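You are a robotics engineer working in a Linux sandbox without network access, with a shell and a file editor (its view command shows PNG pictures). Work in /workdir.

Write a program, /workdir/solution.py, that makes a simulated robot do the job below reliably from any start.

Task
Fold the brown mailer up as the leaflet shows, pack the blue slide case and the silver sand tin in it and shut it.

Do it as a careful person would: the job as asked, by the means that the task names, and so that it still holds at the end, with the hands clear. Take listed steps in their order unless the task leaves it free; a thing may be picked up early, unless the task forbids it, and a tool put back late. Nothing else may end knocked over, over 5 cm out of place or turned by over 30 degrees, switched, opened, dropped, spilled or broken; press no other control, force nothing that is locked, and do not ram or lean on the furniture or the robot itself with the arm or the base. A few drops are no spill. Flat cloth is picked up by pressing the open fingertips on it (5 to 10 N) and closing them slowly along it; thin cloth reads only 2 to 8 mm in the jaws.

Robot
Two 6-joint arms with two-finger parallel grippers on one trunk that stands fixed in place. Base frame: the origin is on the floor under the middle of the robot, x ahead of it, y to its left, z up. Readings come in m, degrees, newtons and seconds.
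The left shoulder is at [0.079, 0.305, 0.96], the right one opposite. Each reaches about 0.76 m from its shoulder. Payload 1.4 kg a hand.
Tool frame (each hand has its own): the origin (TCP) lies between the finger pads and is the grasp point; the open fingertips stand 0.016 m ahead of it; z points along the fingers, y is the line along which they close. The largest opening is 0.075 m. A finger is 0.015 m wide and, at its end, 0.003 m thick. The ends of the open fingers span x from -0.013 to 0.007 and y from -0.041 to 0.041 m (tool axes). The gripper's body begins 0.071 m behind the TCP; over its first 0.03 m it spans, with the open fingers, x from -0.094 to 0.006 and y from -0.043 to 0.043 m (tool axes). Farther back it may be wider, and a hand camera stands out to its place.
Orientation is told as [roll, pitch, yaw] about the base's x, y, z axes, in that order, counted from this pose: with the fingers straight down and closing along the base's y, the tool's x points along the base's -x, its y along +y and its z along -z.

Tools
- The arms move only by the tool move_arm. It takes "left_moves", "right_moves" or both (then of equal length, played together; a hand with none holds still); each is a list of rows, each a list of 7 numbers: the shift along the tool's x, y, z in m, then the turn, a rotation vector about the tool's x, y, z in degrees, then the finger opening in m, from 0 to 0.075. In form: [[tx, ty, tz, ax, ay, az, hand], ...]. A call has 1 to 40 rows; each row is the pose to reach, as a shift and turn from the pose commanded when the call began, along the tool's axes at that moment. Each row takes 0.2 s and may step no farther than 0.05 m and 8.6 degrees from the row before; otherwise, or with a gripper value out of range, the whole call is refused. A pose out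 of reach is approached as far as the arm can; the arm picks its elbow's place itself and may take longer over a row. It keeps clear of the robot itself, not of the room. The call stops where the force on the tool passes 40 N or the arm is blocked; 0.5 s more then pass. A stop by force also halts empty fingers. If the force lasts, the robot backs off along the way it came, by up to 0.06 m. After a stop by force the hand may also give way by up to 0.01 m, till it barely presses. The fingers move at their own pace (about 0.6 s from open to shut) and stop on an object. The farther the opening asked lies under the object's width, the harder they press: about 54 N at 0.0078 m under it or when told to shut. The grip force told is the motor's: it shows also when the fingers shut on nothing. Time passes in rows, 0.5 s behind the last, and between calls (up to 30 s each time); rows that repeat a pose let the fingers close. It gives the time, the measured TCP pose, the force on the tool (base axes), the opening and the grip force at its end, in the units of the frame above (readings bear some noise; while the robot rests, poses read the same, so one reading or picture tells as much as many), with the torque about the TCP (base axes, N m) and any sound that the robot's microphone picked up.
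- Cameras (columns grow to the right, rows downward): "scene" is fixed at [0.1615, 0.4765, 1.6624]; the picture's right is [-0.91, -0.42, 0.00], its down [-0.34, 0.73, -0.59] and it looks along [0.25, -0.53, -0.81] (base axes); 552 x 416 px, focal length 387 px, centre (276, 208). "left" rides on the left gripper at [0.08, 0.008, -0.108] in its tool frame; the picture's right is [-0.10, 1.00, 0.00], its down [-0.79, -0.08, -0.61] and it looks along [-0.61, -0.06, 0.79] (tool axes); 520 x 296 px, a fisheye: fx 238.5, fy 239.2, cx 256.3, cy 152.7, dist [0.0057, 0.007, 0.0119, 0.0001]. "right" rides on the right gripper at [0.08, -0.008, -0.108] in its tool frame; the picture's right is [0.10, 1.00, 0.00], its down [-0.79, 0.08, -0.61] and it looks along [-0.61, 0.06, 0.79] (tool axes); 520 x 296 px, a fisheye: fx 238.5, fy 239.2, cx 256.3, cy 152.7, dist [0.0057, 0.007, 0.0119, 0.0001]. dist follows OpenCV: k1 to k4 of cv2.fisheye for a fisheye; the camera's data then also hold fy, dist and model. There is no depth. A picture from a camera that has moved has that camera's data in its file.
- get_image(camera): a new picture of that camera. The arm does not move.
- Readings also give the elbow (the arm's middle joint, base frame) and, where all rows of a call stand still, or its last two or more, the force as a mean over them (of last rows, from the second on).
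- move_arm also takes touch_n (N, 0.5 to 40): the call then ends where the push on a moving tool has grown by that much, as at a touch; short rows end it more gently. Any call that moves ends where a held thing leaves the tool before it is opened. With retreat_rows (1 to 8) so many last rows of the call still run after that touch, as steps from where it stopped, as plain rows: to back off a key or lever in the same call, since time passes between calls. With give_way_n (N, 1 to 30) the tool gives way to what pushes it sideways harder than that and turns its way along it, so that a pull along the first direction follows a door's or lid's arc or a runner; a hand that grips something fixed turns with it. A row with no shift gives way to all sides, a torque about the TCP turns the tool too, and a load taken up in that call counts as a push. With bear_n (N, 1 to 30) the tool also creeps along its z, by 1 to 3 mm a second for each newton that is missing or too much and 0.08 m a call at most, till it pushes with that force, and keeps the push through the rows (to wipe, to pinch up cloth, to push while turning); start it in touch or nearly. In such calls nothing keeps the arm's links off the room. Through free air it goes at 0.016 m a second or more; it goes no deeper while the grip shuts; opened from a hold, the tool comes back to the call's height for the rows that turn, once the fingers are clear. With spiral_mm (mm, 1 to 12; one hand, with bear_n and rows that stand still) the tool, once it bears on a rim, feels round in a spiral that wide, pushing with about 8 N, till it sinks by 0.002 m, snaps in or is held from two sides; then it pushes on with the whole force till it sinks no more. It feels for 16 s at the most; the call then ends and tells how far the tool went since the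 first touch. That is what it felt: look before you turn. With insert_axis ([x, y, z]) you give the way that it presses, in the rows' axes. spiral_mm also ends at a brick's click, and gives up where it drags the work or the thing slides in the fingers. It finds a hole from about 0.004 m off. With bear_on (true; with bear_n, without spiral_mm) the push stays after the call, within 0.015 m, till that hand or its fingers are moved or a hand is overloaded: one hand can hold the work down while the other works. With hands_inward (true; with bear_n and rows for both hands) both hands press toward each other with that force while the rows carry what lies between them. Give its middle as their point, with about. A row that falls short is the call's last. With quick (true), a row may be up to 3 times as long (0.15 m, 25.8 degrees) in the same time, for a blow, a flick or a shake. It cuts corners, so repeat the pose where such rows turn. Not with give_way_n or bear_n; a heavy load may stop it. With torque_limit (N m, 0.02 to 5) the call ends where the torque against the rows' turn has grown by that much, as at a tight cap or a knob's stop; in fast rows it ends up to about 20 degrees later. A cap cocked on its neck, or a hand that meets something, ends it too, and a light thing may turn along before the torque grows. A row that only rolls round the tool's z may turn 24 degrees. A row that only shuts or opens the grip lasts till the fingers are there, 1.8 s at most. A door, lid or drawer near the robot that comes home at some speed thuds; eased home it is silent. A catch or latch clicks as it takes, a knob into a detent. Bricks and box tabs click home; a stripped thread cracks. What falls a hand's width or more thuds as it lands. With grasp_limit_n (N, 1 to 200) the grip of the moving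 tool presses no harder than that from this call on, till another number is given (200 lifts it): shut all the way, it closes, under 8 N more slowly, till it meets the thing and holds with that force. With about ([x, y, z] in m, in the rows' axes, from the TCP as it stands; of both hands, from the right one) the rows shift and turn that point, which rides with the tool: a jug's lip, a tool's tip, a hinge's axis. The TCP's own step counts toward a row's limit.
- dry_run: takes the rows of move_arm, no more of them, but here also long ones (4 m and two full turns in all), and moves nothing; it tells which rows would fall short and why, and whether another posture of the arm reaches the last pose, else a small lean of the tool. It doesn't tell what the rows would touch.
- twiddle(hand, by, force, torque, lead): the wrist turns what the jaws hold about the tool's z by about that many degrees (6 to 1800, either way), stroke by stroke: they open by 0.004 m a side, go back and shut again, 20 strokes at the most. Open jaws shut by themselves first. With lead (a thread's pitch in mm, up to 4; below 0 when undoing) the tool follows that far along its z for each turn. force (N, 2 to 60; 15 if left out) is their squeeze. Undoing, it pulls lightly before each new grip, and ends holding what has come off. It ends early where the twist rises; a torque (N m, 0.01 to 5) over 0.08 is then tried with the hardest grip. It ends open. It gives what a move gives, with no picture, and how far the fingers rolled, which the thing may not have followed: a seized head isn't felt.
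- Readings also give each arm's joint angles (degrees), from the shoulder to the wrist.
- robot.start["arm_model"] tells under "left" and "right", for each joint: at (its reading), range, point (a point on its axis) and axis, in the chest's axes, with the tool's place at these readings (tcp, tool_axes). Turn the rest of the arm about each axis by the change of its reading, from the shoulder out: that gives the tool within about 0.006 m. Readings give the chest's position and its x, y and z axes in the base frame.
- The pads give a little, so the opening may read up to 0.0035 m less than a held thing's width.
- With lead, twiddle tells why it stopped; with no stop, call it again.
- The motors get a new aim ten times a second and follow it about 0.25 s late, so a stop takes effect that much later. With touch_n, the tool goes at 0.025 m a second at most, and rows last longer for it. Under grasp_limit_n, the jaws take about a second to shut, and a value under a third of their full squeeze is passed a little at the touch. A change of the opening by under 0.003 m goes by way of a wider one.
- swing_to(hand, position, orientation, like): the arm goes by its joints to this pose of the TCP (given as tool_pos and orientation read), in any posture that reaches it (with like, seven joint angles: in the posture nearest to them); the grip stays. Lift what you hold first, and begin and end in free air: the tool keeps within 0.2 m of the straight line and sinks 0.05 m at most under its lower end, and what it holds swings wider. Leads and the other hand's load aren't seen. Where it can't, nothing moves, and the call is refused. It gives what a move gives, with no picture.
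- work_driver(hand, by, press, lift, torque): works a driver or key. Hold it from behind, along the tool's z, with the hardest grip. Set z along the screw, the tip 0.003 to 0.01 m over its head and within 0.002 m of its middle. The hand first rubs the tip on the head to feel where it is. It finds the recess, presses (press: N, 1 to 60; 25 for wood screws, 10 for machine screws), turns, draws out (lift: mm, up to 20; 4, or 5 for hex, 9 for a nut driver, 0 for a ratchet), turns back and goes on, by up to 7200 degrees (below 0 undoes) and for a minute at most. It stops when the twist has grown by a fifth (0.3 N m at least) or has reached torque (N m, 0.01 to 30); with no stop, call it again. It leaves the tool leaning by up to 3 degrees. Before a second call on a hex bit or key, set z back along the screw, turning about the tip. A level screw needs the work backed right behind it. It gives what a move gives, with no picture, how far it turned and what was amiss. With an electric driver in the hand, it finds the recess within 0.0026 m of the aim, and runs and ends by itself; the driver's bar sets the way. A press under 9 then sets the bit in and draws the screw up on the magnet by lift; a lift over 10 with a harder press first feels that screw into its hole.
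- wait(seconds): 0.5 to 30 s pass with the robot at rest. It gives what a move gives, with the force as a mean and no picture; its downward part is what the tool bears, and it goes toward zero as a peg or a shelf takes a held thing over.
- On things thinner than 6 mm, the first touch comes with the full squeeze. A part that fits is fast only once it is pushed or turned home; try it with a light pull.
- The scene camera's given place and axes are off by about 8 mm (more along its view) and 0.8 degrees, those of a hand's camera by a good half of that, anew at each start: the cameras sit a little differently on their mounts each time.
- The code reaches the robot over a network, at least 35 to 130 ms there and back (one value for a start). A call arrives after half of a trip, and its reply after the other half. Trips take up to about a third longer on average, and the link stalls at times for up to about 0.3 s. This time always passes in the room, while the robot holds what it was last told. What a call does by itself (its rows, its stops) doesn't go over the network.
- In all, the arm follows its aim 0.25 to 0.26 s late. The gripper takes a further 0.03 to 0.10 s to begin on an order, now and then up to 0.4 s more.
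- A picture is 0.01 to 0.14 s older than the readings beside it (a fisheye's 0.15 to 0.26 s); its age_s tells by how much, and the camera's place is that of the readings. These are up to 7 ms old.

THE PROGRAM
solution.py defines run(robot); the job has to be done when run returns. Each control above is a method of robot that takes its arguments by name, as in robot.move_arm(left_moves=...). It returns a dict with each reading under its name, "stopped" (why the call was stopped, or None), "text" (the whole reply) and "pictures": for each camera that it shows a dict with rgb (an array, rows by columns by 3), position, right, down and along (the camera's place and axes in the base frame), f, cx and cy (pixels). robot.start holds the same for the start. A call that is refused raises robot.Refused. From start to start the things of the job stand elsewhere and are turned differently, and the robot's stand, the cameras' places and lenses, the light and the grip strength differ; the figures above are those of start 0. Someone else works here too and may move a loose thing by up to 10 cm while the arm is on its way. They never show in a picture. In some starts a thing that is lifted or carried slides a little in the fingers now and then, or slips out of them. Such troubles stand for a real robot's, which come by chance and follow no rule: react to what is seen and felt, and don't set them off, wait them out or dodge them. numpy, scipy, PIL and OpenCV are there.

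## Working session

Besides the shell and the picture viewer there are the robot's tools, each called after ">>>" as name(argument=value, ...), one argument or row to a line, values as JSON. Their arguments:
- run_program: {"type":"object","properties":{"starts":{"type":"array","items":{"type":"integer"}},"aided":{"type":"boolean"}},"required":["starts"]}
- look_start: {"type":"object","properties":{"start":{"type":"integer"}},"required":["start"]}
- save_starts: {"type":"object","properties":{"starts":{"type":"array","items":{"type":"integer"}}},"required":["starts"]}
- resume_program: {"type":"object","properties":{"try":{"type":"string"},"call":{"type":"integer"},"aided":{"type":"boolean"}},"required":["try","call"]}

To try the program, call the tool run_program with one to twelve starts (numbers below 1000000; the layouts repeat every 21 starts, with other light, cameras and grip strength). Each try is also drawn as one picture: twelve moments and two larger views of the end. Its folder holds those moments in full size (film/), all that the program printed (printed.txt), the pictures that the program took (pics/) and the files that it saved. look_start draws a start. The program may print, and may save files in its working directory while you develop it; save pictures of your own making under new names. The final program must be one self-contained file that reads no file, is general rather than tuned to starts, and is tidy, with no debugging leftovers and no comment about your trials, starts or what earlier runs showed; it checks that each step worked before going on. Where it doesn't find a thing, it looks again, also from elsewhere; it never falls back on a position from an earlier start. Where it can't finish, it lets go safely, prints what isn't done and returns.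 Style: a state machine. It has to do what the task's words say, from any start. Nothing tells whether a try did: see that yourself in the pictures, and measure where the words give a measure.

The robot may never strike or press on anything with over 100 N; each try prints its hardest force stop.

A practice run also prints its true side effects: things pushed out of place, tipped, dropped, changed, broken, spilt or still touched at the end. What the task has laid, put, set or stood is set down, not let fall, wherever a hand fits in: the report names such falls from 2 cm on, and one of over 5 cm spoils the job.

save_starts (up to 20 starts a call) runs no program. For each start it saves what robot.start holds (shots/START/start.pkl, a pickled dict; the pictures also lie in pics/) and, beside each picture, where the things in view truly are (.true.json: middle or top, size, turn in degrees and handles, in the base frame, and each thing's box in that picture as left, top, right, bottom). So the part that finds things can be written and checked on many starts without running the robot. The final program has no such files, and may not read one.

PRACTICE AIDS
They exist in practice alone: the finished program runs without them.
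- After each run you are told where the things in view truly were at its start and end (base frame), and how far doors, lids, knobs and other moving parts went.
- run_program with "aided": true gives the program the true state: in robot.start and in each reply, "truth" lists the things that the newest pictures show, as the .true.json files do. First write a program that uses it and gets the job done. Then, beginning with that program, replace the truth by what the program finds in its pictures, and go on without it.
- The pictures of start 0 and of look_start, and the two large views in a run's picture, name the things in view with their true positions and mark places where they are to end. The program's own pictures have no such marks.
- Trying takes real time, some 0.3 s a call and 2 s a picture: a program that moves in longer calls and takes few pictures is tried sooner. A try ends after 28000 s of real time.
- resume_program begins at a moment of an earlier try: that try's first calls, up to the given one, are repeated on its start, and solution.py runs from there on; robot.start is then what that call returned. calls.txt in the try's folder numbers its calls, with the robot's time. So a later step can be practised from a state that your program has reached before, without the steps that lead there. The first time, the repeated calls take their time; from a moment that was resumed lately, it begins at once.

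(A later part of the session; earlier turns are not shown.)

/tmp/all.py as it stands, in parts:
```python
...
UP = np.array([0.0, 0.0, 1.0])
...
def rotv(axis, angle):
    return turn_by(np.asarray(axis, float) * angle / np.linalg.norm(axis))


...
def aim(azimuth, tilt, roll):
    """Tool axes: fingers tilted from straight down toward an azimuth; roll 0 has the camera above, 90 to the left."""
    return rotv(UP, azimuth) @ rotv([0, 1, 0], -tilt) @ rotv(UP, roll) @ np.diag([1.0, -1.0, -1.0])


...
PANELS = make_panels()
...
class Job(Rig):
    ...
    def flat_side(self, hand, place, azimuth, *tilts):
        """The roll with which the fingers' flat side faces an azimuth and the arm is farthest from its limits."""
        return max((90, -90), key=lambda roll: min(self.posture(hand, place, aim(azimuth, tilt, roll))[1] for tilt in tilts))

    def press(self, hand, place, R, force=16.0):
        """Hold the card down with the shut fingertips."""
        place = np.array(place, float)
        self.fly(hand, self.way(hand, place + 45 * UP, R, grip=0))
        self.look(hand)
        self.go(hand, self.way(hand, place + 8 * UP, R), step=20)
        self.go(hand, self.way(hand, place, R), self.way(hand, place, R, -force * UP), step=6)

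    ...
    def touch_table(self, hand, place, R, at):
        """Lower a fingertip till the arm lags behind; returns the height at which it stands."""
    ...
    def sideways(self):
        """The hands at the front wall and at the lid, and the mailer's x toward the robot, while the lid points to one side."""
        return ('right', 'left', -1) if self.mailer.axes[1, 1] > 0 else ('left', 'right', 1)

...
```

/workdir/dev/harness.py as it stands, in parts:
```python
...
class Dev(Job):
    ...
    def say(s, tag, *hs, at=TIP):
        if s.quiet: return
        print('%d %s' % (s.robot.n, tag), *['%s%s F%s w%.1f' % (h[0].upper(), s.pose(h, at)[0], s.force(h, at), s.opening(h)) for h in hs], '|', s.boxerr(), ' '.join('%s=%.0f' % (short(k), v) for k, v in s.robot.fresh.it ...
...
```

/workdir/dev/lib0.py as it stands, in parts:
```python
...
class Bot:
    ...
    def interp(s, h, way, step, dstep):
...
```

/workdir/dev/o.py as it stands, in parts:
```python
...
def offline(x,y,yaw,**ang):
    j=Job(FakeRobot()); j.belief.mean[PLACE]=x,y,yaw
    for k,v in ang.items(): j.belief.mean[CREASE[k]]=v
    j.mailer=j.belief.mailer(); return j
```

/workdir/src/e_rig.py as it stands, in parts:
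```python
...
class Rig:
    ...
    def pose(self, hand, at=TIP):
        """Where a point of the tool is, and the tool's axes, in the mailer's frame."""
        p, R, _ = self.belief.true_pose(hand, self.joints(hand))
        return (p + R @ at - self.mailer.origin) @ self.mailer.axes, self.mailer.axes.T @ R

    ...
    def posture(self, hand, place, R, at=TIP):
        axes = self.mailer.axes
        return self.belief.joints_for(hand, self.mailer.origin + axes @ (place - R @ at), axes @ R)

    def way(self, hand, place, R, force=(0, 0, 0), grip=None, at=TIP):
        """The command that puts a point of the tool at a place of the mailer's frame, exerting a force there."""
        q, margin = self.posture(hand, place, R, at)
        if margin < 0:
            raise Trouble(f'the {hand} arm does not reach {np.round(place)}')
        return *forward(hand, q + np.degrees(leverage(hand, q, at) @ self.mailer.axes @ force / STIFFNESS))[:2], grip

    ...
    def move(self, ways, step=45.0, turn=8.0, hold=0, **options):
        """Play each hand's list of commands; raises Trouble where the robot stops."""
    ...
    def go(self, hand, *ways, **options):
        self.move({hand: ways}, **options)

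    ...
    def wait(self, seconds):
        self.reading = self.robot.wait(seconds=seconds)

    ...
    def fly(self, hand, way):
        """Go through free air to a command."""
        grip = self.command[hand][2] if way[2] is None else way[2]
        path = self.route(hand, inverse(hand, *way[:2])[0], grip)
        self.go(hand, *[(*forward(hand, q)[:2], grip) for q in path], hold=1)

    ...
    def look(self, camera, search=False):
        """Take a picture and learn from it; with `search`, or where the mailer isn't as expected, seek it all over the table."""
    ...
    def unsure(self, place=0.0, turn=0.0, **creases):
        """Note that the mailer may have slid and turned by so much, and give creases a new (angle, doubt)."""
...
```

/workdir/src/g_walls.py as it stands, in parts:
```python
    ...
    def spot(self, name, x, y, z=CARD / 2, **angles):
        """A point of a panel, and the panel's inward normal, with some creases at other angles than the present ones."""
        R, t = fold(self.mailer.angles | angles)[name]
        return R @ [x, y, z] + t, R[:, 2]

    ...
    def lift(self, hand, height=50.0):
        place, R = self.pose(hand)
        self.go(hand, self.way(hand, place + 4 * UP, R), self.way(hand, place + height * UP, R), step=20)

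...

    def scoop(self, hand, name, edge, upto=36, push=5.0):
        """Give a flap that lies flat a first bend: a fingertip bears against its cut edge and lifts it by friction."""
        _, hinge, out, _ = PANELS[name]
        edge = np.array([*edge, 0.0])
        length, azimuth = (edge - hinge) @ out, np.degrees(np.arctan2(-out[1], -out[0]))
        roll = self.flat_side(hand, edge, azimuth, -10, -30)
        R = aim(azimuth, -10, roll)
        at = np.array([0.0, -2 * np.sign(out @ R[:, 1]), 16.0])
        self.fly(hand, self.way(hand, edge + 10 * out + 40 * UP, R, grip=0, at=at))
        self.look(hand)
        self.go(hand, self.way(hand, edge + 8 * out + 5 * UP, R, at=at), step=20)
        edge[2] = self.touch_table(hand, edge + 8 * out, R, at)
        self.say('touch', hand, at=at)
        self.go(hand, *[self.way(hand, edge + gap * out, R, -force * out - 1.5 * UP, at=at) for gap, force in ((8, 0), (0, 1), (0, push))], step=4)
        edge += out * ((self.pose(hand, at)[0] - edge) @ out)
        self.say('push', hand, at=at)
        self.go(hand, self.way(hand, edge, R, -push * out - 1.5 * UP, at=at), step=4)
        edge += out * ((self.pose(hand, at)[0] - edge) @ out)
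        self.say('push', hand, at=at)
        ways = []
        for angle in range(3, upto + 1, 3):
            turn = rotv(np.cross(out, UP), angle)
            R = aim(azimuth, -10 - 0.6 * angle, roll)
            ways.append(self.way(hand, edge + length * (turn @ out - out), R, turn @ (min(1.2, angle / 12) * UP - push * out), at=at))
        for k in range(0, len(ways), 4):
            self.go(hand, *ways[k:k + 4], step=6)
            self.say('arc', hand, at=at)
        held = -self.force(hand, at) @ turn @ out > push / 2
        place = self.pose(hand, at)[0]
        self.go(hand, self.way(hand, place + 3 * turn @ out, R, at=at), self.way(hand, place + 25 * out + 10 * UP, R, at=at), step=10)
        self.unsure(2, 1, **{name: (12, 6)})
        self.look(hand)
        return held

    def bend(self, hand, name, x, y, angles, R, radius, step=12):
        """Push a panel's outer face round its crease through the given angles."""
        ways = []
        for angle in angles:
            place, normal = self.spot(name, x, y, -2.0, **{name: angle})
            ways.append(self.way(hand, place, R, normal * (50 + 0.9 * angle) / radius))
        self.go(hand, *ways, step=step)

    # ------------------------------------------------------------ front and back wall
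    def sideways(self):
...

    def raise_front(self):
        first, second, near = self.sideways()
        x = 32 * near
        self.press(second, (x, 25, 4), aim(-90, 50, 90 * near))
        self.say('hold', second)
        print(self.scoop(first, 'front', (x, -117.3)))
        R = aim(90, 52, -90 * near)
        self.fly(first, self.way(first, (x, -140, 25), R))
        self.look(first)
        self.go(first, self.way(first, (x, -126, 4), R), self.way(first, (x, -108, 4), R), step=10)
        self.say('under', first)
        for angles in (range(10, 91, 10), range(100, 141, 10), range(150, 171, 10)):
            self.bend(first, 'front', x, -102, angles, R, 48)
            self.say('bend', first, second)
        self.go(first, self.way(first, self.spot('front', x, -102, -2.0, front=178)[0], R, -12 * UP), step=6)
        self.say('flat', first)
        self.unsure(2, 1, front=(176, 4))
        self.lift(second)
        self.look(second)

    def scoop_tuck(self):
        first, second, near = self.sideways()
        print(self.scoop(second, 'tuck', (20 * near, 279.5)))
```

```bash
cd /workdir; cat > dev/x1.py <<'EOF'
def hold(j):
    first, second, near = j.sideways(); j.press(second, (32 * near, 25, 4), aim(-90, 50, 90 * near))
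def trial(s, hand, x, lean, push, upto=19, down=1.5, da=2):
    name = 'front'; _, hinge, out, _ = PANELS[name]; edge = np.array([x, -117.3, 0.0]); length = 63.2; az = 90
    roll = s.flat_side(hand, edge, az, -10, -30); R = aim(az, -lean(0), roll); at = np.array([0.0, -2 * np.sign(out @ R[:, 1]), 16.0])
    s.go(hand, s.way(hand, edge + 12 * out + 20 * UP, R, grip=0, at=at), s.way(hand, edge + 8 * out + 5 * UP, R, at=at), step=20)
    edge[2] = z0 = s.touch_table(hand, edge + 8 * out, R, at)
    s.go(hand, *[s.way(hand, edge + gap * out, R, -f * out - down * UP, at=at) for gap, f in ((8, 0), (0, 1), (0, push))], step=4)
    edge += out * ((s.pose(hand, at)[0] - edge) @ out)
    s.go(hand, s.way(hand, edge, R, -push * out - down * UP, at=at), step=4)
    edge += out * ((s.pose(hand, at)[0] - edge) @ out); o = 'z0 %.1f y %.1f rest %.1f:' % (z0, edge[1], s.robot.ang['front'])
    for angle in range(da, upto + 1, da):
        turn = rotv(np.cross(out, UP), angle); R = aim(az, -lean(angle), roll)
        s.go(hand, s.way(hand, edge + length * (turn @ out - out), R, turn @ (min(1.2, angle / 12) * UP - push * out), at=at), step=6)
        a = s.robot.ang['front']; o += ' %.1f/%.1f' % (a, s.pose(hand, at)[0][2] - z0 - length * np.sin(np.radians(a)))
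        if a < angle - 8: break
    place = s.pose(hand, at)[0]
    s.go(hand, s.way(hand, place + 3 * turn @ out, R, at=at), s.way(hand, place + 25 * out + 10 * UP, R, at=at), step=10)
    return o
def tests(j):
    first, second, near = j.sideways(); x = 32 * near
    R = aim(90, -10, j.flat_side(first, np.array([x, -117, 0.]), 90, -10, -30))
    j.fly(first, j.way(first, (x, -128, 40), R, grip=0)); j.look(first)
    for tag, lean, push in (('10+.6', lambda a: 10 + .6 * a, 5), ('10', lambda a: 10, 5), ('a-6', lambda a: max(0, a - 6), 5), ('20', lambda a: 20, 5), ('10 p3', lambda a: 10, 3), ('5+.6 p8', lambda a: 5 + .6 * a, 8), ('10+.6', lambda a: 10 + .6 * a, 5)):
        print(tag, trial(j, first, x, lean, push))
EOF
./mk "@hold @tests" 021/survey dev/x1.py
```

```text
/workdir/runs/021_start6/ck_survey.pkl call 27
```

>>> resume_program(
  try="021_start6",
  call=27,
  aided=true,
)

```text
start 6: the program ran to its end; ended at 176 s after 101 calls; force stops 0; side effects: sample mailer is still touched; picture: runs/022_start6/film.png
truly, at the start (base frame, m): brown mailer middle [0.461, 0.053, 0.741], turned 172.0 degrees; blue slide case middle [0.496, 0.336, 0.749], turned 46.0 degrees; brown mailer inside top [0.46, 0.049, 0.743], turned 172.0 degrees; silver sand tin middle [0.424, -0.367, 0.749], turned -23.0 degrees; brown mailer right lid wing middle [0.337, -0.1, 0.741], turned to 0.0 degrees (shut 90.0, open 0.0); brown mailer right back ear middle [0.341, -0.014, 0.741], turned to 0.0 degrees (shut 90.0, open 0.0); brown mailer lid middle [0.436, -0.114, 0.741], turned to -0.0 degrees (shut 90.0, open 0.0); brown mailer tuck flap middle [0.424, -0.194, 0.741], turned to -0.0 degrees (shut 90.0, open 0.0); brown mailer back wall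 middle [0.448, -0.032, 0.741], turned to -0.0 degrees (shut 90.0, open 0.0); brown mailer right outer wall middle [0.342, 0.071, 0.741], turned to -0.0 degrees (shut 90.0, open 0.0); brown mailer right wall top middle [0.308, 0.076, 0.741], turned to 0.0 degrees (shut 90.0, open 0.0); brown mailer right inner wall middle [0.274, 0.081, 0.741], turned to 0.0 degrees (shut 90.0, open 0.0); brown mailer left lid wing middle [0.535, -0.129, 0.741], turned to 0.0 degrees (shut 90.0, open 0.0); brown mailer left back ear middle [0.556, -0.046, 0.741], turned to 0.0 degrees (shut 90.0, open 0.0); brown mailer right front ear middle [0.366, 0.152, 0.741], turned to -0.0 degrees (shut 90.0, open 0.0); brown mailer front wall middle [0.473, 0.137, 0.741], turned to 0.0 degrees (shut 90.0, open 0.0)
truly, at the end (base frame, m): brown mailer middle [0.461, 0.052, 0.741], turned 172.0 degrees; blue slide case middle [0.496, 0.336, 0.749], turned 46.0 degrees; brown mailer inside top [0.46, 0.048, 0.743], turned 172.0 degrees; silver sand tin middle [0.424, -0.367, 0.749], turned -23.0 degrees; brown mailer back wall middle [0.448, -0.033, 0.742], turned to 0.0 degrees (shut 90.0, open 0.0); brown mailer front wall middle [0.473, 0.136, 0.744], turned to 4.9 degrees (shut 90.0, open 0.0); brown mailer right back ear middle [0.341, -0.016, 0.742], turned to 0.0 degrees (shut 90.0, open 0.0); brown mailer right outer wall middle [0.342, 0.069, 0.742], turned to 0.0 degrees (shut 90.0, open 0.0); brown mailer right front ear middle [0.365, 0.151, 0.744], turned to 0.0 degrees (shut 90.0, open 0.0); brown mailer right wall top middle [0.307, 0.074, 0.742], turned to -0.0 degrees (shut 90.0, open 0.0); brown mailer lid middle [0.436, -0.116, 0.742], turned to -0.0 degrees (shut 90.0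, open 0.0); brown mailer right lid wing middle [0.337, -0.102, 0.742], turned to 0.0 degrees (shut 90.0, open 0.0); brown mailer left back ear middle [0.556, -0.047, 0.742], turned to 0.0 degrees (shut 90.0, open 0.0); brown mailer left front ear middle [0.58, 0.119, 0.744], turned to 0.0 degrees (shut 90.0, open 0.0); brown mailer left outer wall middle [0.579, 0.034, 0.742], turned to 0.0 degrees (shut 90.0, open 0.0); brown mailer right inner wall middle [0.274, 0.079, 0.742], turned to -0.0 degrees (shut 90.0, open 0.0)
truly, parts that move: brown mailer right lid wing turns from 90 (shut) to 0 (open) degrees: 0 at the start, 0 to 0 on the way, 0 at the end; brown mailer right back ear turns from 90 (shut) to 0 (open) degrees: 0 at the start, 0 to 0 on the way, 0 at the end; brown mailer lid turns from 90 (shut) to 0 (open) degrees: -0 at the start, -0 to -0 on the way, -0 at the end; brown mailer tuck flap turns from 90 (shut) to 0 (open) degrees: -0 at the start, -0 to -0 on the way, -0 at the end; brown mailer back wall turns from 90 (shut) to 0 (open) degrees: -0 at the start, -0 to -0 on the way, 0 at the end; brown mailer right outer wall turns from 90 (shut) to 0 (open) degrees: -0 at the start, -0 to -0 on the way, 0 at the end; brown mailer right wall top turns from 90 (shut) to 0 (open) degrees: 0 at the start, 0 to 0 on the way, -0 at the end; brown mailer right inner wall turns from 90 (shut) to 0 (open) degrees: 0 at the start, 0 to 0 on the way, -0 at the end
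29 look right 0.83 box err 0 0 -0.0 
CHECKPOINT hold call 31 t=77
33 look left 0.80 box err 1 0 0.1 
10+.6 z0 1.7 y -113.5 rest 0.0: 1.0/0.7 4.1/0.8 5.6/0.4 7.0/0.5 9.0/1.1 11.4/0.6 12.8/1.2 0.1/14.2
10 z0 1.5 y -113.7 rest 0.2: 0.5/0.9 2.9/1.0 5.0/0.9 6.4/1.0 7.5/0.8 9.5/0.9 10.8/1.3 14.2/1.0 15.7/0.9
a-6 z0 1.6 y -112.7 rest -0.0: 0.8/1.1 1.3/1.2 3.5/1.3 6.2/1.0 9.5/0.5 11.2/0.5 14.2/1.1 14.9/0.7 16.8/1.3
20 z0 1.7 y -114.0 rest 1.3: 3.0/-0.6 4.4/-0.5 7.2/-0.5 8.3/-0.5 9.6/-0.3 11.6/-0.3 12.5/-0.7 13.9/-0.5 1.2/13.0
10 p3 z0 1.7 y -114.2 rest 1.2: 2.6/-0.3 3.8/-0.3 5.7/0.1 7.1/-0.1 8.4/-0.2 10.4/-0.3 2.7/9.7
5+.6 p8 z0 1.6 y -111.8 rest 2.8: 4.1/-2.2 5.8/-1.9 8.6/-1.9 10.4/-2.1 12.5/-2.1 14.6/-2.3 15.8/-2.3 18.9/-2.0 20.2/-2.0
10+.6 z0 1.5 y -113.5 rest 4.1: 5.7/-3.8 8.7/-3.7 9.8/-3.6 12.0/-3.6 14.1/-3.7 15.5/-3.6 17.6/-3.6 19.4/-3.4 21.2/-2.9
CHECKPOINT tests call 128 t=176
```

```bash
cd /workdir; python3 - <<'EOF'
s=open('src/g_walls.py').read()
s=s.replace("upto=36, push=5.0","upto=48, push=8.0").replace("azimuth, -10, -30)","azimuth, -4, -20)").replace("R = aim(azimuth, -10, roll)","R = aim(azimuth, -4, roll)").replace("aim(azimuth, -10 - 0.6 * angle, roll)","aim(azimuth, -np.clip(angle - 3, 4, 20), roll)")
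s=s.replace("{name: (12, 6)}","{name: (0.5 * upto - 5, 8)}").replace("print(self.scoop(first, 'front', (x, -117.3)))","assert self.scoop(first, 'front', (x, -117.3))")
open('src/g_walls.py','w').write(s)
EOF
./mk "raise_front scoop_tuck" 021/survey
```

```text
/workdir/runs/021_start6/ck_survey.pkl call 27
```

>>> resume_program(
  try="021_start6",
  call=27,
  aided=true,
)

```text
start 6: the program ran to its end; ended at 126 s after 37 calls; force stops 0; side effects: sample mailer front is still touched; picture: runs/023_start6/film.png
truly, at the start (base frame, m): brown mailer middle [0.461, 0.053, 0.741], turned 172.0 degrees; blue slide case middle [0.496, 0.336, 0.749], turned 46.0 degrees; brown mailer inside top [0.46, 0.049, 0.743], turned 172.0 degrees; silver sand tin middle [0.424, -0.367, 0.749], turned -23.0 degrees; brown mailer right lid wing middle [0.337, -0.1, 0.741], turned to 0.0 degrees (shut 90.0, open 0.0); brown mailer right back ear middle [0.341, -0.014, 0.741], turned to 0.0 degrees (shut 90.0, open 0.0); brown mailer lid middle [0.436, -0.114, 0.741], turned to -0.0 degrees (shut 90.0, open 0.0); brown mailer tuck flap middle [0.424, -0.194, 0.741], turned to -0.0 degrees (shut 90.0, open 0.0); brown mailer back wall middle [0.448, -0.032, 0.741], turned to -0.0 degrees (shut 90.0, open 0.0); brown mailer right outer wall middle [0.342, 0.071, 0.741], turned to -0.0 degrees (shut 90.0, open 0.0); brown mailer right wall top middle [0.308, 0.076, 0.741], turned to 0.0 degrees (shut 90.0, open 0.0); brown mailer right inner wall middle [0.274, 0.081, 0.741], turned to 0.0 degrees (shut 90.0, open 0.0); brown mailer left lid wing middle [0.535, -0.129, 0.741], turned to 0.0 degrees (shut 90.0, open 0.0); brown mailer left back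 ear middle [0.556, -0.046, 0.741], turned to 0.0 degrees (shut 90.0, open 0.0); brown mailer right front ear middle [0.366, 0.152, 0.741], turned to -0.0 degrees (shut 90.0, open 0.0); brown mailer front wall middle [0.473, 0.137, 0.741], turned to 0.0 degrees (shut 90.0, open 0.0)
truly, at the end (base frame, m): brown mailer middle [0.459, 0.046, 0.741], turned 171.0 degrees; blue slide case middle [0.496, 0.336, 0.749], turned 46.0 degrees; brown mailer inside top [0.459, 0.042, 0.743], turned 171.0 degrees; silver sand tin middle [0.424, -0.367, 0.749], turned -23.0 degrees; brown mailer front wall middle [0.463, 0.07, 0.751], turned to 162.7 degrees (shut 90.0, open 0.0); brown mailer right front ear middle [0.376, 0.092, 0.773], turned to -78.4 degrees (shut 90.0, open 0.0); brown mailer tuck flap middle [0.421, -0.2, 0.742], turned to 0.7 degrees (shut 90.0, open 0.0); brown mailer right outer wall middle [0.341, 0.065, 0.742], turned to 0.8 degrees (shut 90.0, open 0.0); brown mailer back wall middle [0.446, -0.038, 0.742], turned to 0.2 degrees (shut 90.0, open 0.0); brown mailer left front ear middle [0.553, 0.064, 0.773], turned to -78.4 degrees (shut 90.0, open 0.0); brown mailer right wall top middle [0.306, 0.07, 0.742], turned to -0.1 degrees (shut 90.0, open 0.0); brown mailer lid middle [0.433, -0.121, 0.742], turned to -0.3 degrees (shut 90.0, open 0.0); brown mailer right back ear middle [0.339, -0.02, 0.742], turned to 0.1 degrees (shut 90.0, open 0.0); brown mailer left outer wall middle [0.578, 0.028, 0.742], turned to 0.7 degrees (shut 90.0, open 0.0); brown mailer right lid wing middle [0.334, -0.106, 0.742], turned to 0.2 degrees (shut 90.0, open 0.0); brown mailer right inner wall middle [0.272, 0.076, 0.743], turned to -0.1 degrees (shut 90.0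, open 0.0)
truly, parts that move: brown mailer right lid wing turns from 90 (shut) to 0 (open) degrees: 0 at the start, 0 to 0.2 on the way, 0.2 at the end; brown mailer right back ear turns from 90 (shut) to 0 (open) degrees: 0 at the start, 0 to 0.1 on the way, 0.1 at the end; brown mailer lid turns from 90 (shut) to 0 (open) degrees: -0 at the start, -0.3 to 10.8 on the way, -0.3 at the end; brown mailer tuck flap turns from 90 (shut) to 0 (open) degrees: -0 at the start, -0 to 11.2 on the way, 0.7 at the end; brown mailer back wall turns from 90 (shut) to 0 (open) degrees: -0 at the start, -0 to 0.5 on the way, 0.2 at the end; brown mailer right outer wall turns from 90 (shut) to 0 (open) degrees: -0 at the start, -0 to 0.8 on the way, 0.8 at the end; brown mailer right wall top turns from 90 (shut) to 0 (open) degrees: 0 at the start, -0.1 to 0 on the way, -0.1 at the end; brown mailer right inner wall turns from 90 (shut) to 0 (open) degrees: 0 at the start, -0.1 to 0 on the way, -0.1 at the end
29 look right 0.86 box err 0 0 -0.0 
31 hold R[38.9 29.4 -3. ] F[ -0.5   1.8 -13.8] w0.1 | box err 0 0 -0.0 
33 look left 0.79 box err 1 0 0.1 
35 touch L[  33.7 -124.7    2. ] F[ 0.1 -0.3 -3.9] w0.0 | box err 1 0 0.1 
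36 push L[  33.2 -112.8    2.2] F[-0.3  7.3 -1.6] w0.0 | box err 1 0 0.1 
37 push L[  33.3 -111.3    2.1] F[-0.3  7.9 -1.4] w0.0 | box err 1 0 0.1 
38 arc L[  32.8 -109.7   14.7] F[-0.2  8.3 -0.2] w0.0 | box err 1 -1 0.1 front=11
39 arc L[  33.  -106.2   26.5] F[-0.1  8.3 -1.1] w0.0 | box err 1 -1 0.1 front=23
40 arc L[  32.8 -101.5   34.7] F[-0.1  8.8  0.3] w0.0 | box err 1 -1 0.1 front=31
41 arc L[ 33.2 -92.8  45.7] F[-0.2  7.9 -2. ] w0.0 | box err 1 -1 0.1 front=44
43 look left 0.81 box err 1 -2 0.1 front=17(-0~4)
45 look left 0.60 box err 1 -2 0.1 front=17(+1~1)
46 under L[  31.7 -109.6    3.7] F[-0.3  1.  -0.4] w0.0 | box err 1 -2 0.1 front=17
47 bend L[ 31.8 -59.2  46.9] F[-0.2  2.7  0.7] w0.0 R[39.  30.6 -2.8] F[ -0.5   1.2 -14.4] w0.1 | box err 1 -2 0.1 front=83
48 bend L[ 31.9 -21.9  33.8] F[-0.4  3.9 -3.1] w0.0 R[39.  30.6 -2.8] F[ -0.5   1.2 -14.4] w0.1 | box err 1 -2 0.1 front=135
49 bend L[ 33.4 -14.6  23.9] F[ -0.9  11.2 -12.7] w0.0 R[38.6 30.6 -3. ] F[ -0.6   1.2 -14.4] w0.1 | box err 1 -3 0.1 front=147 fe-=-26 fe+=-26
50 flat L[ 33.4 -11.7  12.5] F[ -0.6   6.7 -17.3] w0.0 | box err 1 -3 0.1 front=162 fe-=-79 fe+=-79
52 look right 0.58 box err 0 -5 1.2 front=163(+13~4) fe-=-78(+78~0) fe+=-78(+78~0)
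CHECKPOINT raise_front call 52 t=108
54 look right 0.63 box err 0 -4 0.5 front=163(+13~4) fe-=-78(+78~0) fe+=-78(+78~0)
56 touch R[ 20.6 288.1   1.8] F[ 0.2 -0.1 -5.7] w0.1 | box err 0 -4 0.5 front=163 fe-=-78 fe+=-78
57 push R[ 18.9 279.    2.9] F[ 0.3 -8.2 -3.2] w0.1 | box err 0 -4 0.5 front=163 fe-=-78 fe+=-78
58 push R[ 19.  279.1   2.9] F[ 0.3 -8.2 -3.3] w0.1 | box err 0 -4 0.5 front=163 fe-=-78 fe+=-78
59 arc R[ 18.9 278.   15.7] F[ 0.3 -8.2 -3.2] w0.1 | box err 0 -4 0.5 front=163 lid=3 tuck=3 fe-=-78 fe+=-78
60 arc R[ 19.1 276.6  26.3] F[ 0.6 -8.6 -2.8] w0.1 | box err 0 -4 0.5 front=163 lid=6 tuck=6 fe-=-78 fe+=-78
61 arc R[ 18.9 274.   35.3] F[ 0.6 -9.3 -1.7] w0.1 | box err 0 -4 0.5 front=163 lid=8 tuck=10 fe-=-78 fe+=-78
62 arc R[ 19.1 271.3  45.7] F[ 0.7 -9.3 -3.3] w0.1 | box err 0 -4 0.5 front=163 lid=11 tuck=11 fe-=-78 fe+=-78
64 look right 0.53 box err 1 -2 0.2 front=163(+13~4) tuck=1(+17~7) fe-=-78(+78~0) fe+=-78(+78~0)
True
CHECKPOINT scoop_tuck call 64 t=126
```

```bash
cd /workdir; python3 - <<'EOF'
s=open('src/g_walls.py').read()
a=s.index("    def bend(self"); b=s.index("    # ------------------------------------------------------------ front and back")
s=s[:a]+'''    def against(self, hand, name, x, y, angle, R):
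        """The command that bears against the front or back wall's outer face and holds it at an angle."""
        place, normal = self.spot(name, x, y, -2.0, **{name: angle})
        return self.way(hand, place, R, normal * (50 + 0.9 * angle) / (abs(y) - 54) - UP * np.clip(angle - 110, 0, 20) / 20)

'''+s[b:]
s=s[:s.index("    def raise_front")]+'''    def scoop_tuck(self):
        first, second, near = self.sideways()
        self.press(first, (20 * near, 145, 4), aim(90, 50, -90 * near))
        assert self.scoop(second, 'tuck', (20 * near, 279.5))
        self.lift(first)

    def raise_front(self):
        first, second, near = self.sideways()
        x = 32 * near
        self.fly(first, self.way(first, (x, -150, 70), aim(90, 20, -90 * near)))
        self.press(second, (x, 25, 4), aim(-90, 50, 90 * near))
        assert self.scoop(first, 'front', (x, -117.3))
        R = aim(90, 52, -90 * near)
        self.fly(first, self.way(first, (x, -135, 20), R))
        self.go(first, self.way(first, (x, -126, 4), R), self.way(first, (x, -108, 4), R), step=10)
        self.go(first, *[self.against(first, 'front', x, -102, a, aim(90, np.interp(a, [30, 90], [52, 64]), -90 * near)) for a in range(10, 131, 10)], step=12)
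        self.say('bend', first)
        self.go(first, self.against(first, 'front', x, -102, 136, aim(90, 64, -90 * near)), step=12)
        self.say('bend', first)
        self.unsure(2, 1, front=(133, 4))
        self.lift(second)
        self.say('left', first)
        self.look(second)

    def raise_back(self):
        first, second, near = self.sideways()
        x, R = 20 * near, aim(-90, 52, 90 * near)
        self.fly(second, self.way(second, (x, 300, 25), R))
        self.look(second)
        self.go(second, self.way(second, (x, 290, 4), R), self.way(second, (x, 266, 4), R), step=10)
        self.say('under', second)
        for part in (((5, 205), (20, 200), (40, 190)), ((60, 165), (75, 130), (90, 100)), ((97, 70), (100, 48), (110, 48)), ((120, 48), (130, 48), (136, 48))):
            self.go(second, *[self.against(second, 'back', x, 54 + r, a, R) for a, r in part], step=20)
            self.say('bend', second, first)
        self.wait(20)
        self.say('held', second, first)
        RA = self.pose(first)[1]
        self.move({first: [self.against(first, 'front', 32 * near, -102, a, RA) for a in (120, 105)] + [self.way(first, (32 * near, -100, 50), RA)],
                   second: [self.against(second, 'back', x, 102, a, R) for a in (120, 105)] + [self.way(second, (x, 100, 50), R)]}, step=8)
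        self.say('off', second, first)
        self.unsure(4, 2, front=(83, 5), back=(80, 6), lid=(8, 6), tuck=(18, 5))
        self.move({first: [self.way(first, (32 * near, -170, 80), RA)], second: [self.way(second, (x, 190, 80), R)]}, hold=1)
        self.look(first)
        self.look(second)
        self.look('scene')
        self.wait(20)
        self.say('later', second, first)

'''
open('src/g_walls.py','w').write(s)
EOF
./mk "scoop_tuck raise_front raise_back" 021/survey
```

```text
/workdir/runs/021_start6/ck_survey.pkl call 27
```

>>> resume_program(
  try="021_start6",
  call=27,
  aided=true,
)

```text
start 6: the program ran to its end; ended at 196 s after 54 calls; force stops 0; side effects: none; picture: runs/024_start6/film.png
truly, at the start (base frame, m): brown mailer middle [0.461, 0.053, 0.741], turned 172.0 degrees; blue slide case middle [0.496, 0.336, 0.749], turned 46.0 degrees; brown mailer inside top [0.46, 0.049, 0.743], turned 172.0 degrees; silver sand tin middle [0.424, -0.367, 0.749], turned -23.0 degrees; brown mailer right lid wing middle [0.337, -0.1, 0.741], turned to 0.0 degrees (shut 90.0, open 0.0); brown mailer right back ear middle [0.341, -0.014, 0.741], turned to 0.0 degrees (shut 90.0, open 0.0); brown mailer lid middle [0.436, -0.114, 0.741], turned to -0.0 degrees (shut 90.0, open 0.0); brown mailer tuck flap middle [0.424, -0.194, 0.741], turned to -0.0 degrees (shut 90.0, open 0.0); brown mailer back wall middle [0.448, -0.032, 0.741], turned to -0.0 degrees (shut 90.0, open 0.0); brown mailer right outer wall middle [0.342, 0.071, 0.741], turned to -0.0 degrees (shut 90.0, open 0.0); brown mailer right wall top middle [0.308, 0.076, 0.741], turned to 0.0 degrees (shut 90.0, open 0.0); brown mailer right inner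 wall middle [0.274, 0.081, 0.741], turned to 0.0 degrees (shut 90.0, open 0.0); brown mailer left lid wing middle [0.535, -0.129, 0.741], turned to 0.0 degrees (shut 90.0, open 0.0); brown mailer left back ear middle [0.556, -0.046, 0.741], turned to 0.0 degrees (shut 90.0, open 0.0); brown mailer right front ear middle [0.366, 0.152, 0.741], turned to -0.0 degrees (shut 90.0, open 0.0); brown mailer front wall middle [0.473, 0.137, 0.741], turned to 0.0 degrees (shut 90.0, open 0.0)
truly, at the end (base frame, m): brown mailer middle [0.458, 0.041, 0.741], turned 174.0 degrees; blue slide case middle [0.496, 0.336, 0.749], turned 46.0 degrees; brown mailer inside top [0.458, 0.037, 0.743], turned 174.0 degrees; silver sand tin middle [0.424, -0.367, 0.749], turned -23.0 degrees; brown mailer lid middle [0.447, -0.065, 0.809], turned to 85.2 degrees (shut 90.0, open 0.0); brown mailer right lid wing middle [0.347, -0.054, 0.809], turned to -1.3 degrees (shut 90.0, open 0.0); brown mailer tuck flap middle [0.449, -0.047, 0.887], turned to 7.8 degrees (shut 90.0, open 0.0); brown mailer back wall middle [0.449, -0.043, 0.749], turned to 14.6 degrees (shut 90.0, open 0.0); brown mailer front wall middle [0.464, 0.1, 0.772], turned to 79.1 degrees (shut 90.0, open 0.0); brown mailer left lid wing middle [0.546, -0.076, 0.809], turned to -1.3 degrees (shut 90.0, open 0.0); brown mailer right back ear middle [0.341, -0.03, 0.749], turned to 0.1 degrees (shut 90.0, open 0.0); brown mailer right front ear middle [0.356, 0.112, 0.771], turned to -1.2 degrees (shut 90.0, open 0.0); brown mailer left back ear middle [0.557, -0.053, 0.749], turned to 0.1 degrees (shut 90.0, open 0.0); brown mailer left front ear middle [0.573, 0.089, 0.771], turned to -1.3 degrees (shut 90.0, open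 0.0); brown mailer right outer wall middle [0.339, 0.054, 0.742], turned to 0.0 degrees (shut 90.0, open 0.0); brown mailer right wall top middle [0.304, 0.057, 0.742], turned to -0.0 degrees (shut 90.0, open 0.0)
truly, parts that move: brown mailer right lid wing turns from 90 (shut) to 0 (open) degrees: 0 at the start, -7.7 to 0.2 on the way, -1.3 at the end; brown mailer right back ear turns from 90 (shut) to 0 (open) degrees: 0 at the start, 0 to 0.1 on the way, 0.1 at the end; brown mailer lid turns from 90 (shut) to 0 (open) degrees: -0 at the start, -0 to 140.6 on the way, 85.2 at the end; brown mailer tuck flap turns from 90 (shut) to 0 (open) degrees: -0 at the start, -0.4 to 43.3 on the way, 7.8 at the end; brown mailer back wall turns from 90 (shut) to 0 (open) degrees: -0 at the start, -0.1 to 34 on the way, 14.6 at the end; brown mailer right outer wall turns from 90 (shut) to 0 (open) degrees: -0 at the start, -0 to 0.2 on the way, 0 at the end; brown mailer right wall top turns from 90 (shut) to 0 (open) degrees: 0 at the start, 0 to 0 on the way, -0 at the end; brown mailer right inner wall turns from 90 (shut) to 0 (open) degrees: 0 at the start, 0 to 0 on the way, 0 at the end
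 0.3 
53 touch L[  31.9 -125.     1.7] F[ 0.1 -0.3 -3.6] w0.0 | box err 2 2 0.3 
54 push L[  31.9 -112.9    2.3] F[ 0.1  7.3 -2.2] w0.0 | box err 2 2 0.3 
55 push L[  32.1 -111.9    2.2] F[ 0.2  8.1 -2.1] w0.0 | box err 2 2 0.3 
56 arc L[  32.1 -109.9   16.4] F[ 0.3  7.9 -2.3] w0.0 | box err 2 1 0.3 front=13
57 arc L[  32.1 -106.5   26.9] F[ 0.4  8.  -1.9] w0.0 | box err 2 1 0.3 front=23
58 arc L[  32.4 -100.4   37.5] F[ 0.   7.8 -2.6] w0.0 | box err 2 1 0.3 front=34
59 arc L[ 32.4 -93.4  46.1] F[ 0.2  7.6 -2.8] w0.0 | box err 2 1 0.3 front=45
61 look left 0.83 box err 2 1 0.4 front=17(-1~3)
64 bend L[ 32.2 -28.9  36.2] F[-0.   4.2 -2.5] w0.0 | box err 2 1 0.4 front=129
65 bend L[ 31.8 -25.4  33.1] F[ 0.4  4.  -3. ] w0.0 | box err 2 1 0.4 front=135
66 left L[ 32.6 -23.6  34.3] F[ 0.5  2.8 -2.8] w0.0 | box err 2 -3 0.4 front=133
67 look right 0.62 box err 2 -1 1.2 front=133(-0~1)
CHECKPOINT raise_front call 67 t=134
69 look right 0.70 box err 2 -3 1.3 front=132(+1~1) tuck=17(-1~1)
70 under R[ 20.6 267.2   3.5] F[-0.2 -1.4 -0.4] w0.0 | box err 1 -3 1.3 front=133 tuck=19
71 bend R[ 21.  204.7 119.1] F[ 0.5 -2.3 -0.4] w0.0 L[ 32.4 -25.3  34.3] F[ 0.4  2.8 -2.9] w0.0 | box err 1 0 0.3 TILT 2 z3 front=137 back=22 lid=15 tuck=26 fe-=-2 fe+=-2
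72 bend R[ 20.   53.8 105.8] F[-0.1  0.2 -0.5] w0.0 L[ 32.4 -25.3  34.2] F[ 0.4  2.7 -2.9] w0.0 | box err 2 0 0.3 front=135 back=34 lid=94 tuck=18 fe-=-2 fe+=-2
73 bend R[19.6 35.8 55.1] F[-0.3 -1.8 -2.6] w0.0 L[ 32.5 -25.1  34.4] F[ 0.4  2.6 -2.9] w0.0 | box err 2 0 0.3 front=135 back=27 lid=136 tuck=18 fe-=-2 fe+=-2
74 bend R[20.3 14.8 48.2] F[-0.4 -0.9 -5.9] w0.0 L[ 32.3 -28.1  31.8] F[ 0.3  4.5 -2.9] w0.0 | box err 2 0 0.3 front=134 back=33 lid=140 w-=-3 w+=-3
75 held R[20.5 14.6 47.4] F[-0.4 -0.3 -5.4] w0.0 L[ 32.3 -27.7  31.5] F[ 0.1  4.1 -2.7] w0.0 | box err 2 0 0.3 front=134 back=33 lid=141 w-=-8 w+=-8
76 off R[19.4 98.5 51.7] F[-0.2  0.7 -0.4] w0.0 L[ 31.9 -97.8  51.1] F[ 0.2 -1.2  0.4] w0.0 | box err 1 -12 -0.7 TILT 5 z5 front=79 back=15 lid=122 tuck=8
78 look left 0.15 box err 1 -12 -0.7 front=79(+4~5) back=15(+65~6) lid=85(-77~6) tuck=8(+10~5)
79 look right 0.04 box err 1 -12 -0.7 front=79(+4~5) back=15(+65~6) lid=85(-77~6) tuck=8(+10~5)
80 look scene 0.61 box err 1 -0 0.5 front=79(+0~1) back=15(+63~3) lid=85(-74~4) tuck=8(+13~3)
81 later R[ 25.5 180.1  77.9] F[ 0.  -0.1  0.2] w0.0 L[  27.8 -182.5   82.3] F[-0.3  1.  -1.2] w0.0 | box err 1 -0 0.5 front=79 back=15 lid=85 tuck=8
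CHECKPOINT raise_back call 81 t=196
```

```bash
cd /workdir; python3 - <<'EOF'
s=open('src/g_walls.py').read()
s=s[:s.index("    def raise_back") if s.index("    def raise_back")<s.index("    def raise_front") else s.index("    def raise_front")]+'''    def raise_back(self):
        first, second, near = self.sideways()
        x = 15 * near
        self.press(first, (x, -28, 4), aim(90, 54, -90 * near))

        def axes(tilt):
            return aim(-90 - near * np.interp(tilt, [52, 76], [0, 22]), tilt, 90 * near)

        self.fly(second, self.way(second, (x, 300, 25), axes(52)))
        self.look(second)
        self.go(second, self.way(second, (x, 290, 4), axes(52)), self.way(second, (x, 266, 4), axes(52)), step=10)
        self.say('under', second)
        for part in (((5, 205, 54), (15, 200, 66), (28, 195, 76), (36, 190, 76)), ((34, 140, 76), (35, 90, 76)), ((38, 50, 76), (50, 48, 76), (65, 48, 72)), ((80, 48, 66), (95, 48, 60), (110, 48, 60)), ((120, 48, 60), (130, 48, 60), (138, 48, 60))):
            self.go(second, *[self.against(second, 'back', x, 54 + r, a, axes(tilt)) for a, r, tilt in part], step=15)
            self.say('bend', second, first)
        self.wait(25)
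        self.say('held', second, first)
        self.go(second, *[self.against(second, 'back', x, 102, a, axes(60)) for a in (120, 105)], self.way(second, (x, 100, 50), axes(60)), step=10)
        self.go(second, self.way(second, (x, 200, 80), axes(60)), hold=1)
        self.unsure(2, 1, back=(78, 5), lid=(4, 5), tuck=(18, 5))
        self.lift(first)
        self.look(second)
        self.look(first)

    def raise_front(self):
        first, second, near = self.sideways()
        x = 32 * near
        self.fly(first, self.way(first, (x, -170, 70), aim(90, 20, -90 * near)))
        self.press(second, (55 * near, 12, 4), aim(90 + 90 * near, 10, 180))
        self.say('hold', second)
        assert self.scoop(first, 'front', (x, -117.3))
        R = aim(90, 52, -90 * near)
        self.fly(first, self.way(first, (x, -135, 20), R))
        self.go(first, self.way(first, (x, -126, 4), R), self.way(first, (x, -108, 4), R), step=10)
        self.go(first, *[self.against(first, 'front', x, -102, a, R) for a in (*range(10, 131, 10), 139)], step=12)
        self.say('bend', first, second)
        self.wait(25)
        self.go(first, *[self.against(first, 'front', x, -102, a, R) for a in (120, 105)], self.way(first, (x, -100, 50), R), step=10)
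        self.go(first, self.way(first, (x, -170, 90), R), hold=1)
        self.unsure(2, 1, front=(79, 4))
        self.lift(second, 90)
        self.look(first)
        self.look(second)

'''
s=s.replace("            self.say('arc', hand, at=at)\n","").replace("        self.say('push', hand, at=at)\n","").replace("        self.say('touch', hand, at=at)\n","")
s=s.replace("        for k in range(0, len(ways), 4):\n            self.go(hand, *ways[k:k + 4], step=6)\n","        self.go(hand, *ways, step=6)\n        self.say('arc', hand, at=at)\n")
open('src/g_walls.py','w').write(s)
EOF
grep CHECKP runs/024_start6/printed.txt; head -22 runs/024_start6/printed.txt | cut -c1-150 | tail -12; ./mk "raise_back raise_front" 024/scoop_tuck
```

```text
CHECKPOINT scoop_tuck call 44 t=96
CHECKPOINT raise_front call 67 t=134
CHECKPOINT raise_back call 81 t=196
CHECKPOINT scoop_tuck call 44 t=96
47 look right 0.83 box err 1 3 0.2 
51 look left 0.83 box err 2 2 0.3 
53 touch L[  31.9 -125.     1.7] F[ 0.1 -0.3 -3.6] w0.0 | box err 2 2 0.3 
54 push L[  31.9 -112.9    2.3] F[ 0.1  7.3 -2.2] w0.0 | box err 2 2 0.3 
55 push L[  32.1 -111.9    2.2] F[ 0.2  8.1 -2.1] w0.0 | box err 2 2 0.3 
56 arc L[  32.1 -109.9   16.4] F[ 0.3  7.9 -2.3] w0.0 | box err 2 1 0.3 front=13
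57 arc L[  32.1 -106.5   26.9] F[ 0.4  8.  -1.9] w0.0 | box err 2 1 0.3 front=23
58 arc L[  32.4 -100.4   37.5] F[ 0.   7.8 -2.6] w0.0 | box err 2 1 0.3 front=34
59 arc L[ 32.4 -93.4  46.1] F[ 0.2  7.6 -2.8] w0.0 | box err 2 1 0.3 front=45
61 look left 0.83 box err 2 1 0.4 front=17(-1~3)
64 bend L[ 32.2 -28.9  36.2] F[-0.   4.2 -2.5] w0.0 | box err 2 1 0.4 front=129
/workdir/runs/024_start6/ck_scoop_tuck.pkl call 44
```

>>> resume_program(
  try="024_start6",
  call=44,
  aided=true,
)

```text
start 6: the program ran to its end; ended at 114 s after 9 calls; force stops 0; side effects: sample mailer is still touched; sample mailer lid is still touched; picture: runs/025_start6/film.png
truly, at the start (base frame, m): brown mailer middle [0.461, 0.053, 0.741], turned 172.0 degrees; blue slide case middle [0.496, 0.336, 0.749], turned 46.0 degrees; brown mailer inside top [0.46, 0.049, 0.743], turned 172.0 degrees; silver sand tin middle [0.424, -0.367, 0.749], turned -23.0 degrees; brown mailer right lid wing middle [0.337, -0.1, 0.741], turned to 0.0 degrees (shut 90.0, open 0.0); brown mailer right back ear middle [0.341, -0.014, 0.741], turned to 0.0 degrees (shut 90.0, open 0.0); brown mailer lid middle [0.436, -0.114, 0.741], turned to -0.0 degrees (shut 90.0, open 0.0); brown mailer tuck flap middle [0.424, -0.194, 0.741], turned to -0.0 degrees (shut 90.0, open 0.0); brown mailer back wall middle [0.448, -0.032, 0.741], turned to -0.0 degrees (shut 90.0, open 0.0); brown mailer right outer wall middle [0.342, 0.071, 0.741], turned to -0.0 degrees (shut 90.0, open 0.0); brown mailer right wall top middle [0.308, 0.076, 0.741], turned to 0.0 degrees (shut 90.0, open 0.0); brown mailer right inner wall middle [0.274, 0.081, 0.741], turned to 0.0 degrees (shut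 90.0, open 0.0); brown mailer left lid wing middle [0.535, -0.129, 0.741], turned to 0.0 degrees (shut 90.0, open 0.0); brown mailer left back ear middle [0.556, -0.046, 0.741], turned to 0.0 degrees (shut 90.0, open 0.0); brown mailer right front ear middle [0.366, 0.152, 0.741], turned to -0.0 degrees (shut 90.0, open 0.0); brown mailer front wall middle [0.473, 0.137, 0.741], turned to 0.0 degrees (shut 90.0, open 0.0)
truly, at the end (base frame, m): brown mailer middle [0.461, 0.056, 0.741], turned 172.0 degrees; blue slide case middle [0.496, 0.336, 0.749], turned 46.0 degrees; brown mailer inside top [0.461, 0.052, 0.743], turned 172.0 degrees; silver sand tin middle [0.424, -0.367, 0.749], turned -23.0 degrees; brown mailer lid middle [0.442, -0.08, 0.812], turned to 38.8 degrees (shut 90.0, open 0.0); brown mailer front wall middle [0.473, 0.14, 0.742], turned to 0.4 degrees (shut 90.0, open 0.0); brown mailer back wall middle [0.45, -0.027, 0.754], turned to 22.9 degrees (shut 90.0, open 0.0); brown mailer right lid wing middle [0.343, -0.066, 0.812], turned to 0.2 degrees (shut 90.0, open 0.0); brown mailer tuck flap middle [0.438, -0.109, 0.886], turned to 18.0 degrees (shut 90.0, open 0.0); brown mailer right front ear middle [0.365, 0.154, 0.742], turned to 0.0 degrees (shut 90.0, open 0.0); brown mailer right outer wall middle [0.342, 0.073, 0.742], turned to 0.7 degrees (shut 90.0, open 0.0); brown mailer right back ear middle [0.342, -0.01, 0.753], turned to 0.1 degrees (shut 90.0, open 0.0); brown mailer left lid wing middle [0.541, -0.094, 0.812], turned to 0.1 degrees (shut 90.0, open 0.0); brown mailer left front ear middle [0.581, 0.124, 0.742], turned to 0.1 degrees (shut 90.0, open 0.0); brown mailer left outer wall middle [0.58, 0.039, 0.742],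 turned to 0.1 degrees (shut 90.0, open 0.0); brown mailer right wall top middle [0.308, 0.077, 0.742], turned to 0.0 degrees (shut 90.0, open 0.0)
truly, parts that move: brown mailer right lid wing turns from 90 (shut) to 0 (open) degrees: 0 at the start, 0 to 0.2 on the way, 0.2 at the end; brown mailer right back ear turns from 90 (shut) to 0 (open) degrees: 0 at the start, 0 to 0.1 on the way, 0.1 at the end; brown mailer lid turns from 90 (shut) to 0 (open) degrees: -0 at the start, -0 to 38.8 on the way, 38.8 at the end; brown mailer tuck flap turns from 90 (shut) to 0 (open) degrees: -0 at the start, -0 to 43.3 on the way, 18 at the end; brown mailer back wall turns from 90 (shut) to 0 (open) degrees: -0 at the start, -0.1 to 24.9 on the way, 22.9 at the end; brown mailer right outer wall turns from 90 (shut) to 0 (open) degrees: -0 at the start, -0 to 0.7 on the way, 0.7 at the end; brown mailer right wall top turns from 90 (shut) to 0 (open) degrees: 0 at the start, 0 to 0 on the way, 0 at the end; brown mailer right inner wall turns from 90 (shut) to 0 (open) degrees: 0 at the start, 0 to 0 on the way, -0 at the end
46 look left 0.88 box err 2 2 0.3 tuck=17(-1~1)
50 look right 0.69 box err 1 2 0.3 tuck=17(-0~1)
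51 under R[ 15.2 266.5   3.3] F[ 0.2 -0.1  0.2] w0.0 | box err 1 2 0.3 tuck=17
52 bend R[ 15.  210.4 109.9] F[-0.3 -1.6  0.7] w0.0 L[ 16.4 -29.8  -0.3] F[ -0.   -0.8 -14.7] w0.0 | box err 1 2 0.3 back=25 lid=13 tuck=22
53 bend R[ 14.4 129.9  50.1] F[ 0.5 -0.2  1.2] w0.0 L[ 16.6 -29.9  -0.3] F[ -0.1  -0.7 -14.8] w0.0 | box err 1 3 0.3 back=23 lid=39 tuck=18
call 53 ^^^^^^^^
  File "solution.py", line 905, in raise_back
    self.go(second, *[self.against(second, 'back', x, 54 + r, a, axes(tilt)) for a, r, tilt in part], step=15)
                      ~~~~~~~~~~~~^^^^^^^^^^^^^^^^^^^^^^^^^^^^^^^^^^^^^^^^^^
  File "solution.py", line 879, in against
    return self.way(hand, place, R, normal * (50 + 0.9 * angle) / (abs(y) - 54) - UP * np.clip(angle - 110, 0, 20) / 20)
           ~~~~~~~~^^^^^^^^^^^^^^^^^^^^^^^^^^^^^^^^^^^^^^^^^^^^^^^^^^^^^^^^^^^^^^^^^^^^^^^^^^^^^^^^^^^^^^^^^^^^^^^^^^^^^
  File "solution.py", line 651, in way
    raise Trouble(f'the {hand} arm does not reach {np.round(place)}')
<run_path>.Trouble: the right arm does not reach [15. 96. 29.]
```

```bash
cd /workdir; ls runs/025_start6 runs/025_start6/film; cat > /tmp/t.py <<'EOF'
exec(open('/workdir/dev/o.py').read())
for X,Y in ((455,52),(350,0),(440,0),(350,-60),(440,-60)):
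  j=offline(X,Y,180)
  for tilt in (60,68,76):
    print(X,Y,tilt,[ (yaw,*[round(j.posture('right',np.array(p),aim(-90-yaw,tilt,90))[1]) for p in ([15,96,29.],[15,210,110.])]) for yaw in (0,11,22,35)], j.posture('right',np.array([15,96,29.]),aim(-112,tilt,90))[0])
EOF
python3 /tmp/t.py
```

```text
runs/025_start6:
calls.txt
film
film.png
pics
printed.txt
shots.pkl
solution.py

runs/025_start6/film:
00_63s.png
01_69s.png
02_74s.png
03_74s.png
04_81s.png
05_86s.png
06_91s.png
07_97s.png
08_103s.png
09_103s.png
10_109s.png
11_114s.png
455 52 60 [(0, 30, 28), (11, 36, 29), (22, 44, 33), (35, 37, 41)] [ 14.4  47.1 121.3 -34.2  45.8  55.8]
455 52 68 [(0, 23, 20), (11, 29, 21), (22, 37, 26), (35, 20, 35)] [ 13.   52.7 123.2 -50.7  40.5  61.8]
455 52 76 [(0, 15, 13), (11, 24, 13), (22, 19, 19), (35, 3, 27)] [ 11.9  60.2 122.9 -69.   36.4  70.2]
350 0 60 [(0, 29, 30), (11, 33, 28), (22, 26, 29), (35, 16, 22)] [  9.   38.7 149.  -49.4  42.1  50.2]
350 0 68 [(0, 21, 24), (11, 25, 21), (22, 20, 20), (35, -5, 19)] [  6.8  48.1 149.7 -67.9  35.7  55.8]
350 0 76 [(0, 13, 14), (11, 19, 14), (22, -1, 12), (35, -25, 16)] [  5.3  59.7 148.1 -89.3  30.4  64.9]
440 0 60 [(0, 29, 25), (11, 32, 28), (22, 39, 30), (35, 37, 35)] [  6.7  44.2 126.5 -30.5  40.6  47.6]
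440 0 68 [(0, 21, 18), (11, 25, 20), (22, 32, 21), (35, 20, 28)] [  5.1  50.  128.3 -46.7  34.3  53.8]
440 0 76 [(0, 12, 4), (11, 18, 12), (22, 22, 14), (35, 1, 22)] [  3.9  58.  128.2 -66.5  29.2  63.5]
350 -60 60 [(0, 28, 18), (11, 29, 31), (22, 28, 28), (35, 17, 28)] [ -4.3  36.1 146.6 -30.6  34.4  32.6]
350 -60 68 [(0, 20, 9), (11, 21, 24), (22, 25, 21), (35, 9, 20)] [ -6.7  43.6 147.3 -44.1  26.6  36.2]
350 -60 76 [(0, 13, -2), (11, 12, 12), (22, 17, 15), (35, -14, 12)] [ -8.4  53.4 147.1 -63.9  19.4  45.1]
440 -60 60 [(0, 28, 9), (11, 29, 29), (22, 33, 28), (35, 38, 30)] [ -3.2  43.5 124.3 -17.   34.9  34.3]
440 -60 68 [(0, 20, -1), (11, 21, 22), (22, 26, 20), (35, 29, 23)] [ -4.9  48.5 125.9 -30.4  27.6  39.4]
440 -60 76 [(0, 13, -16), (11, 13, 10), (22, 19, 12), (35, 9, 15)] [ -6.2  55.3 126.8 -49.7  21.   49.5]
```

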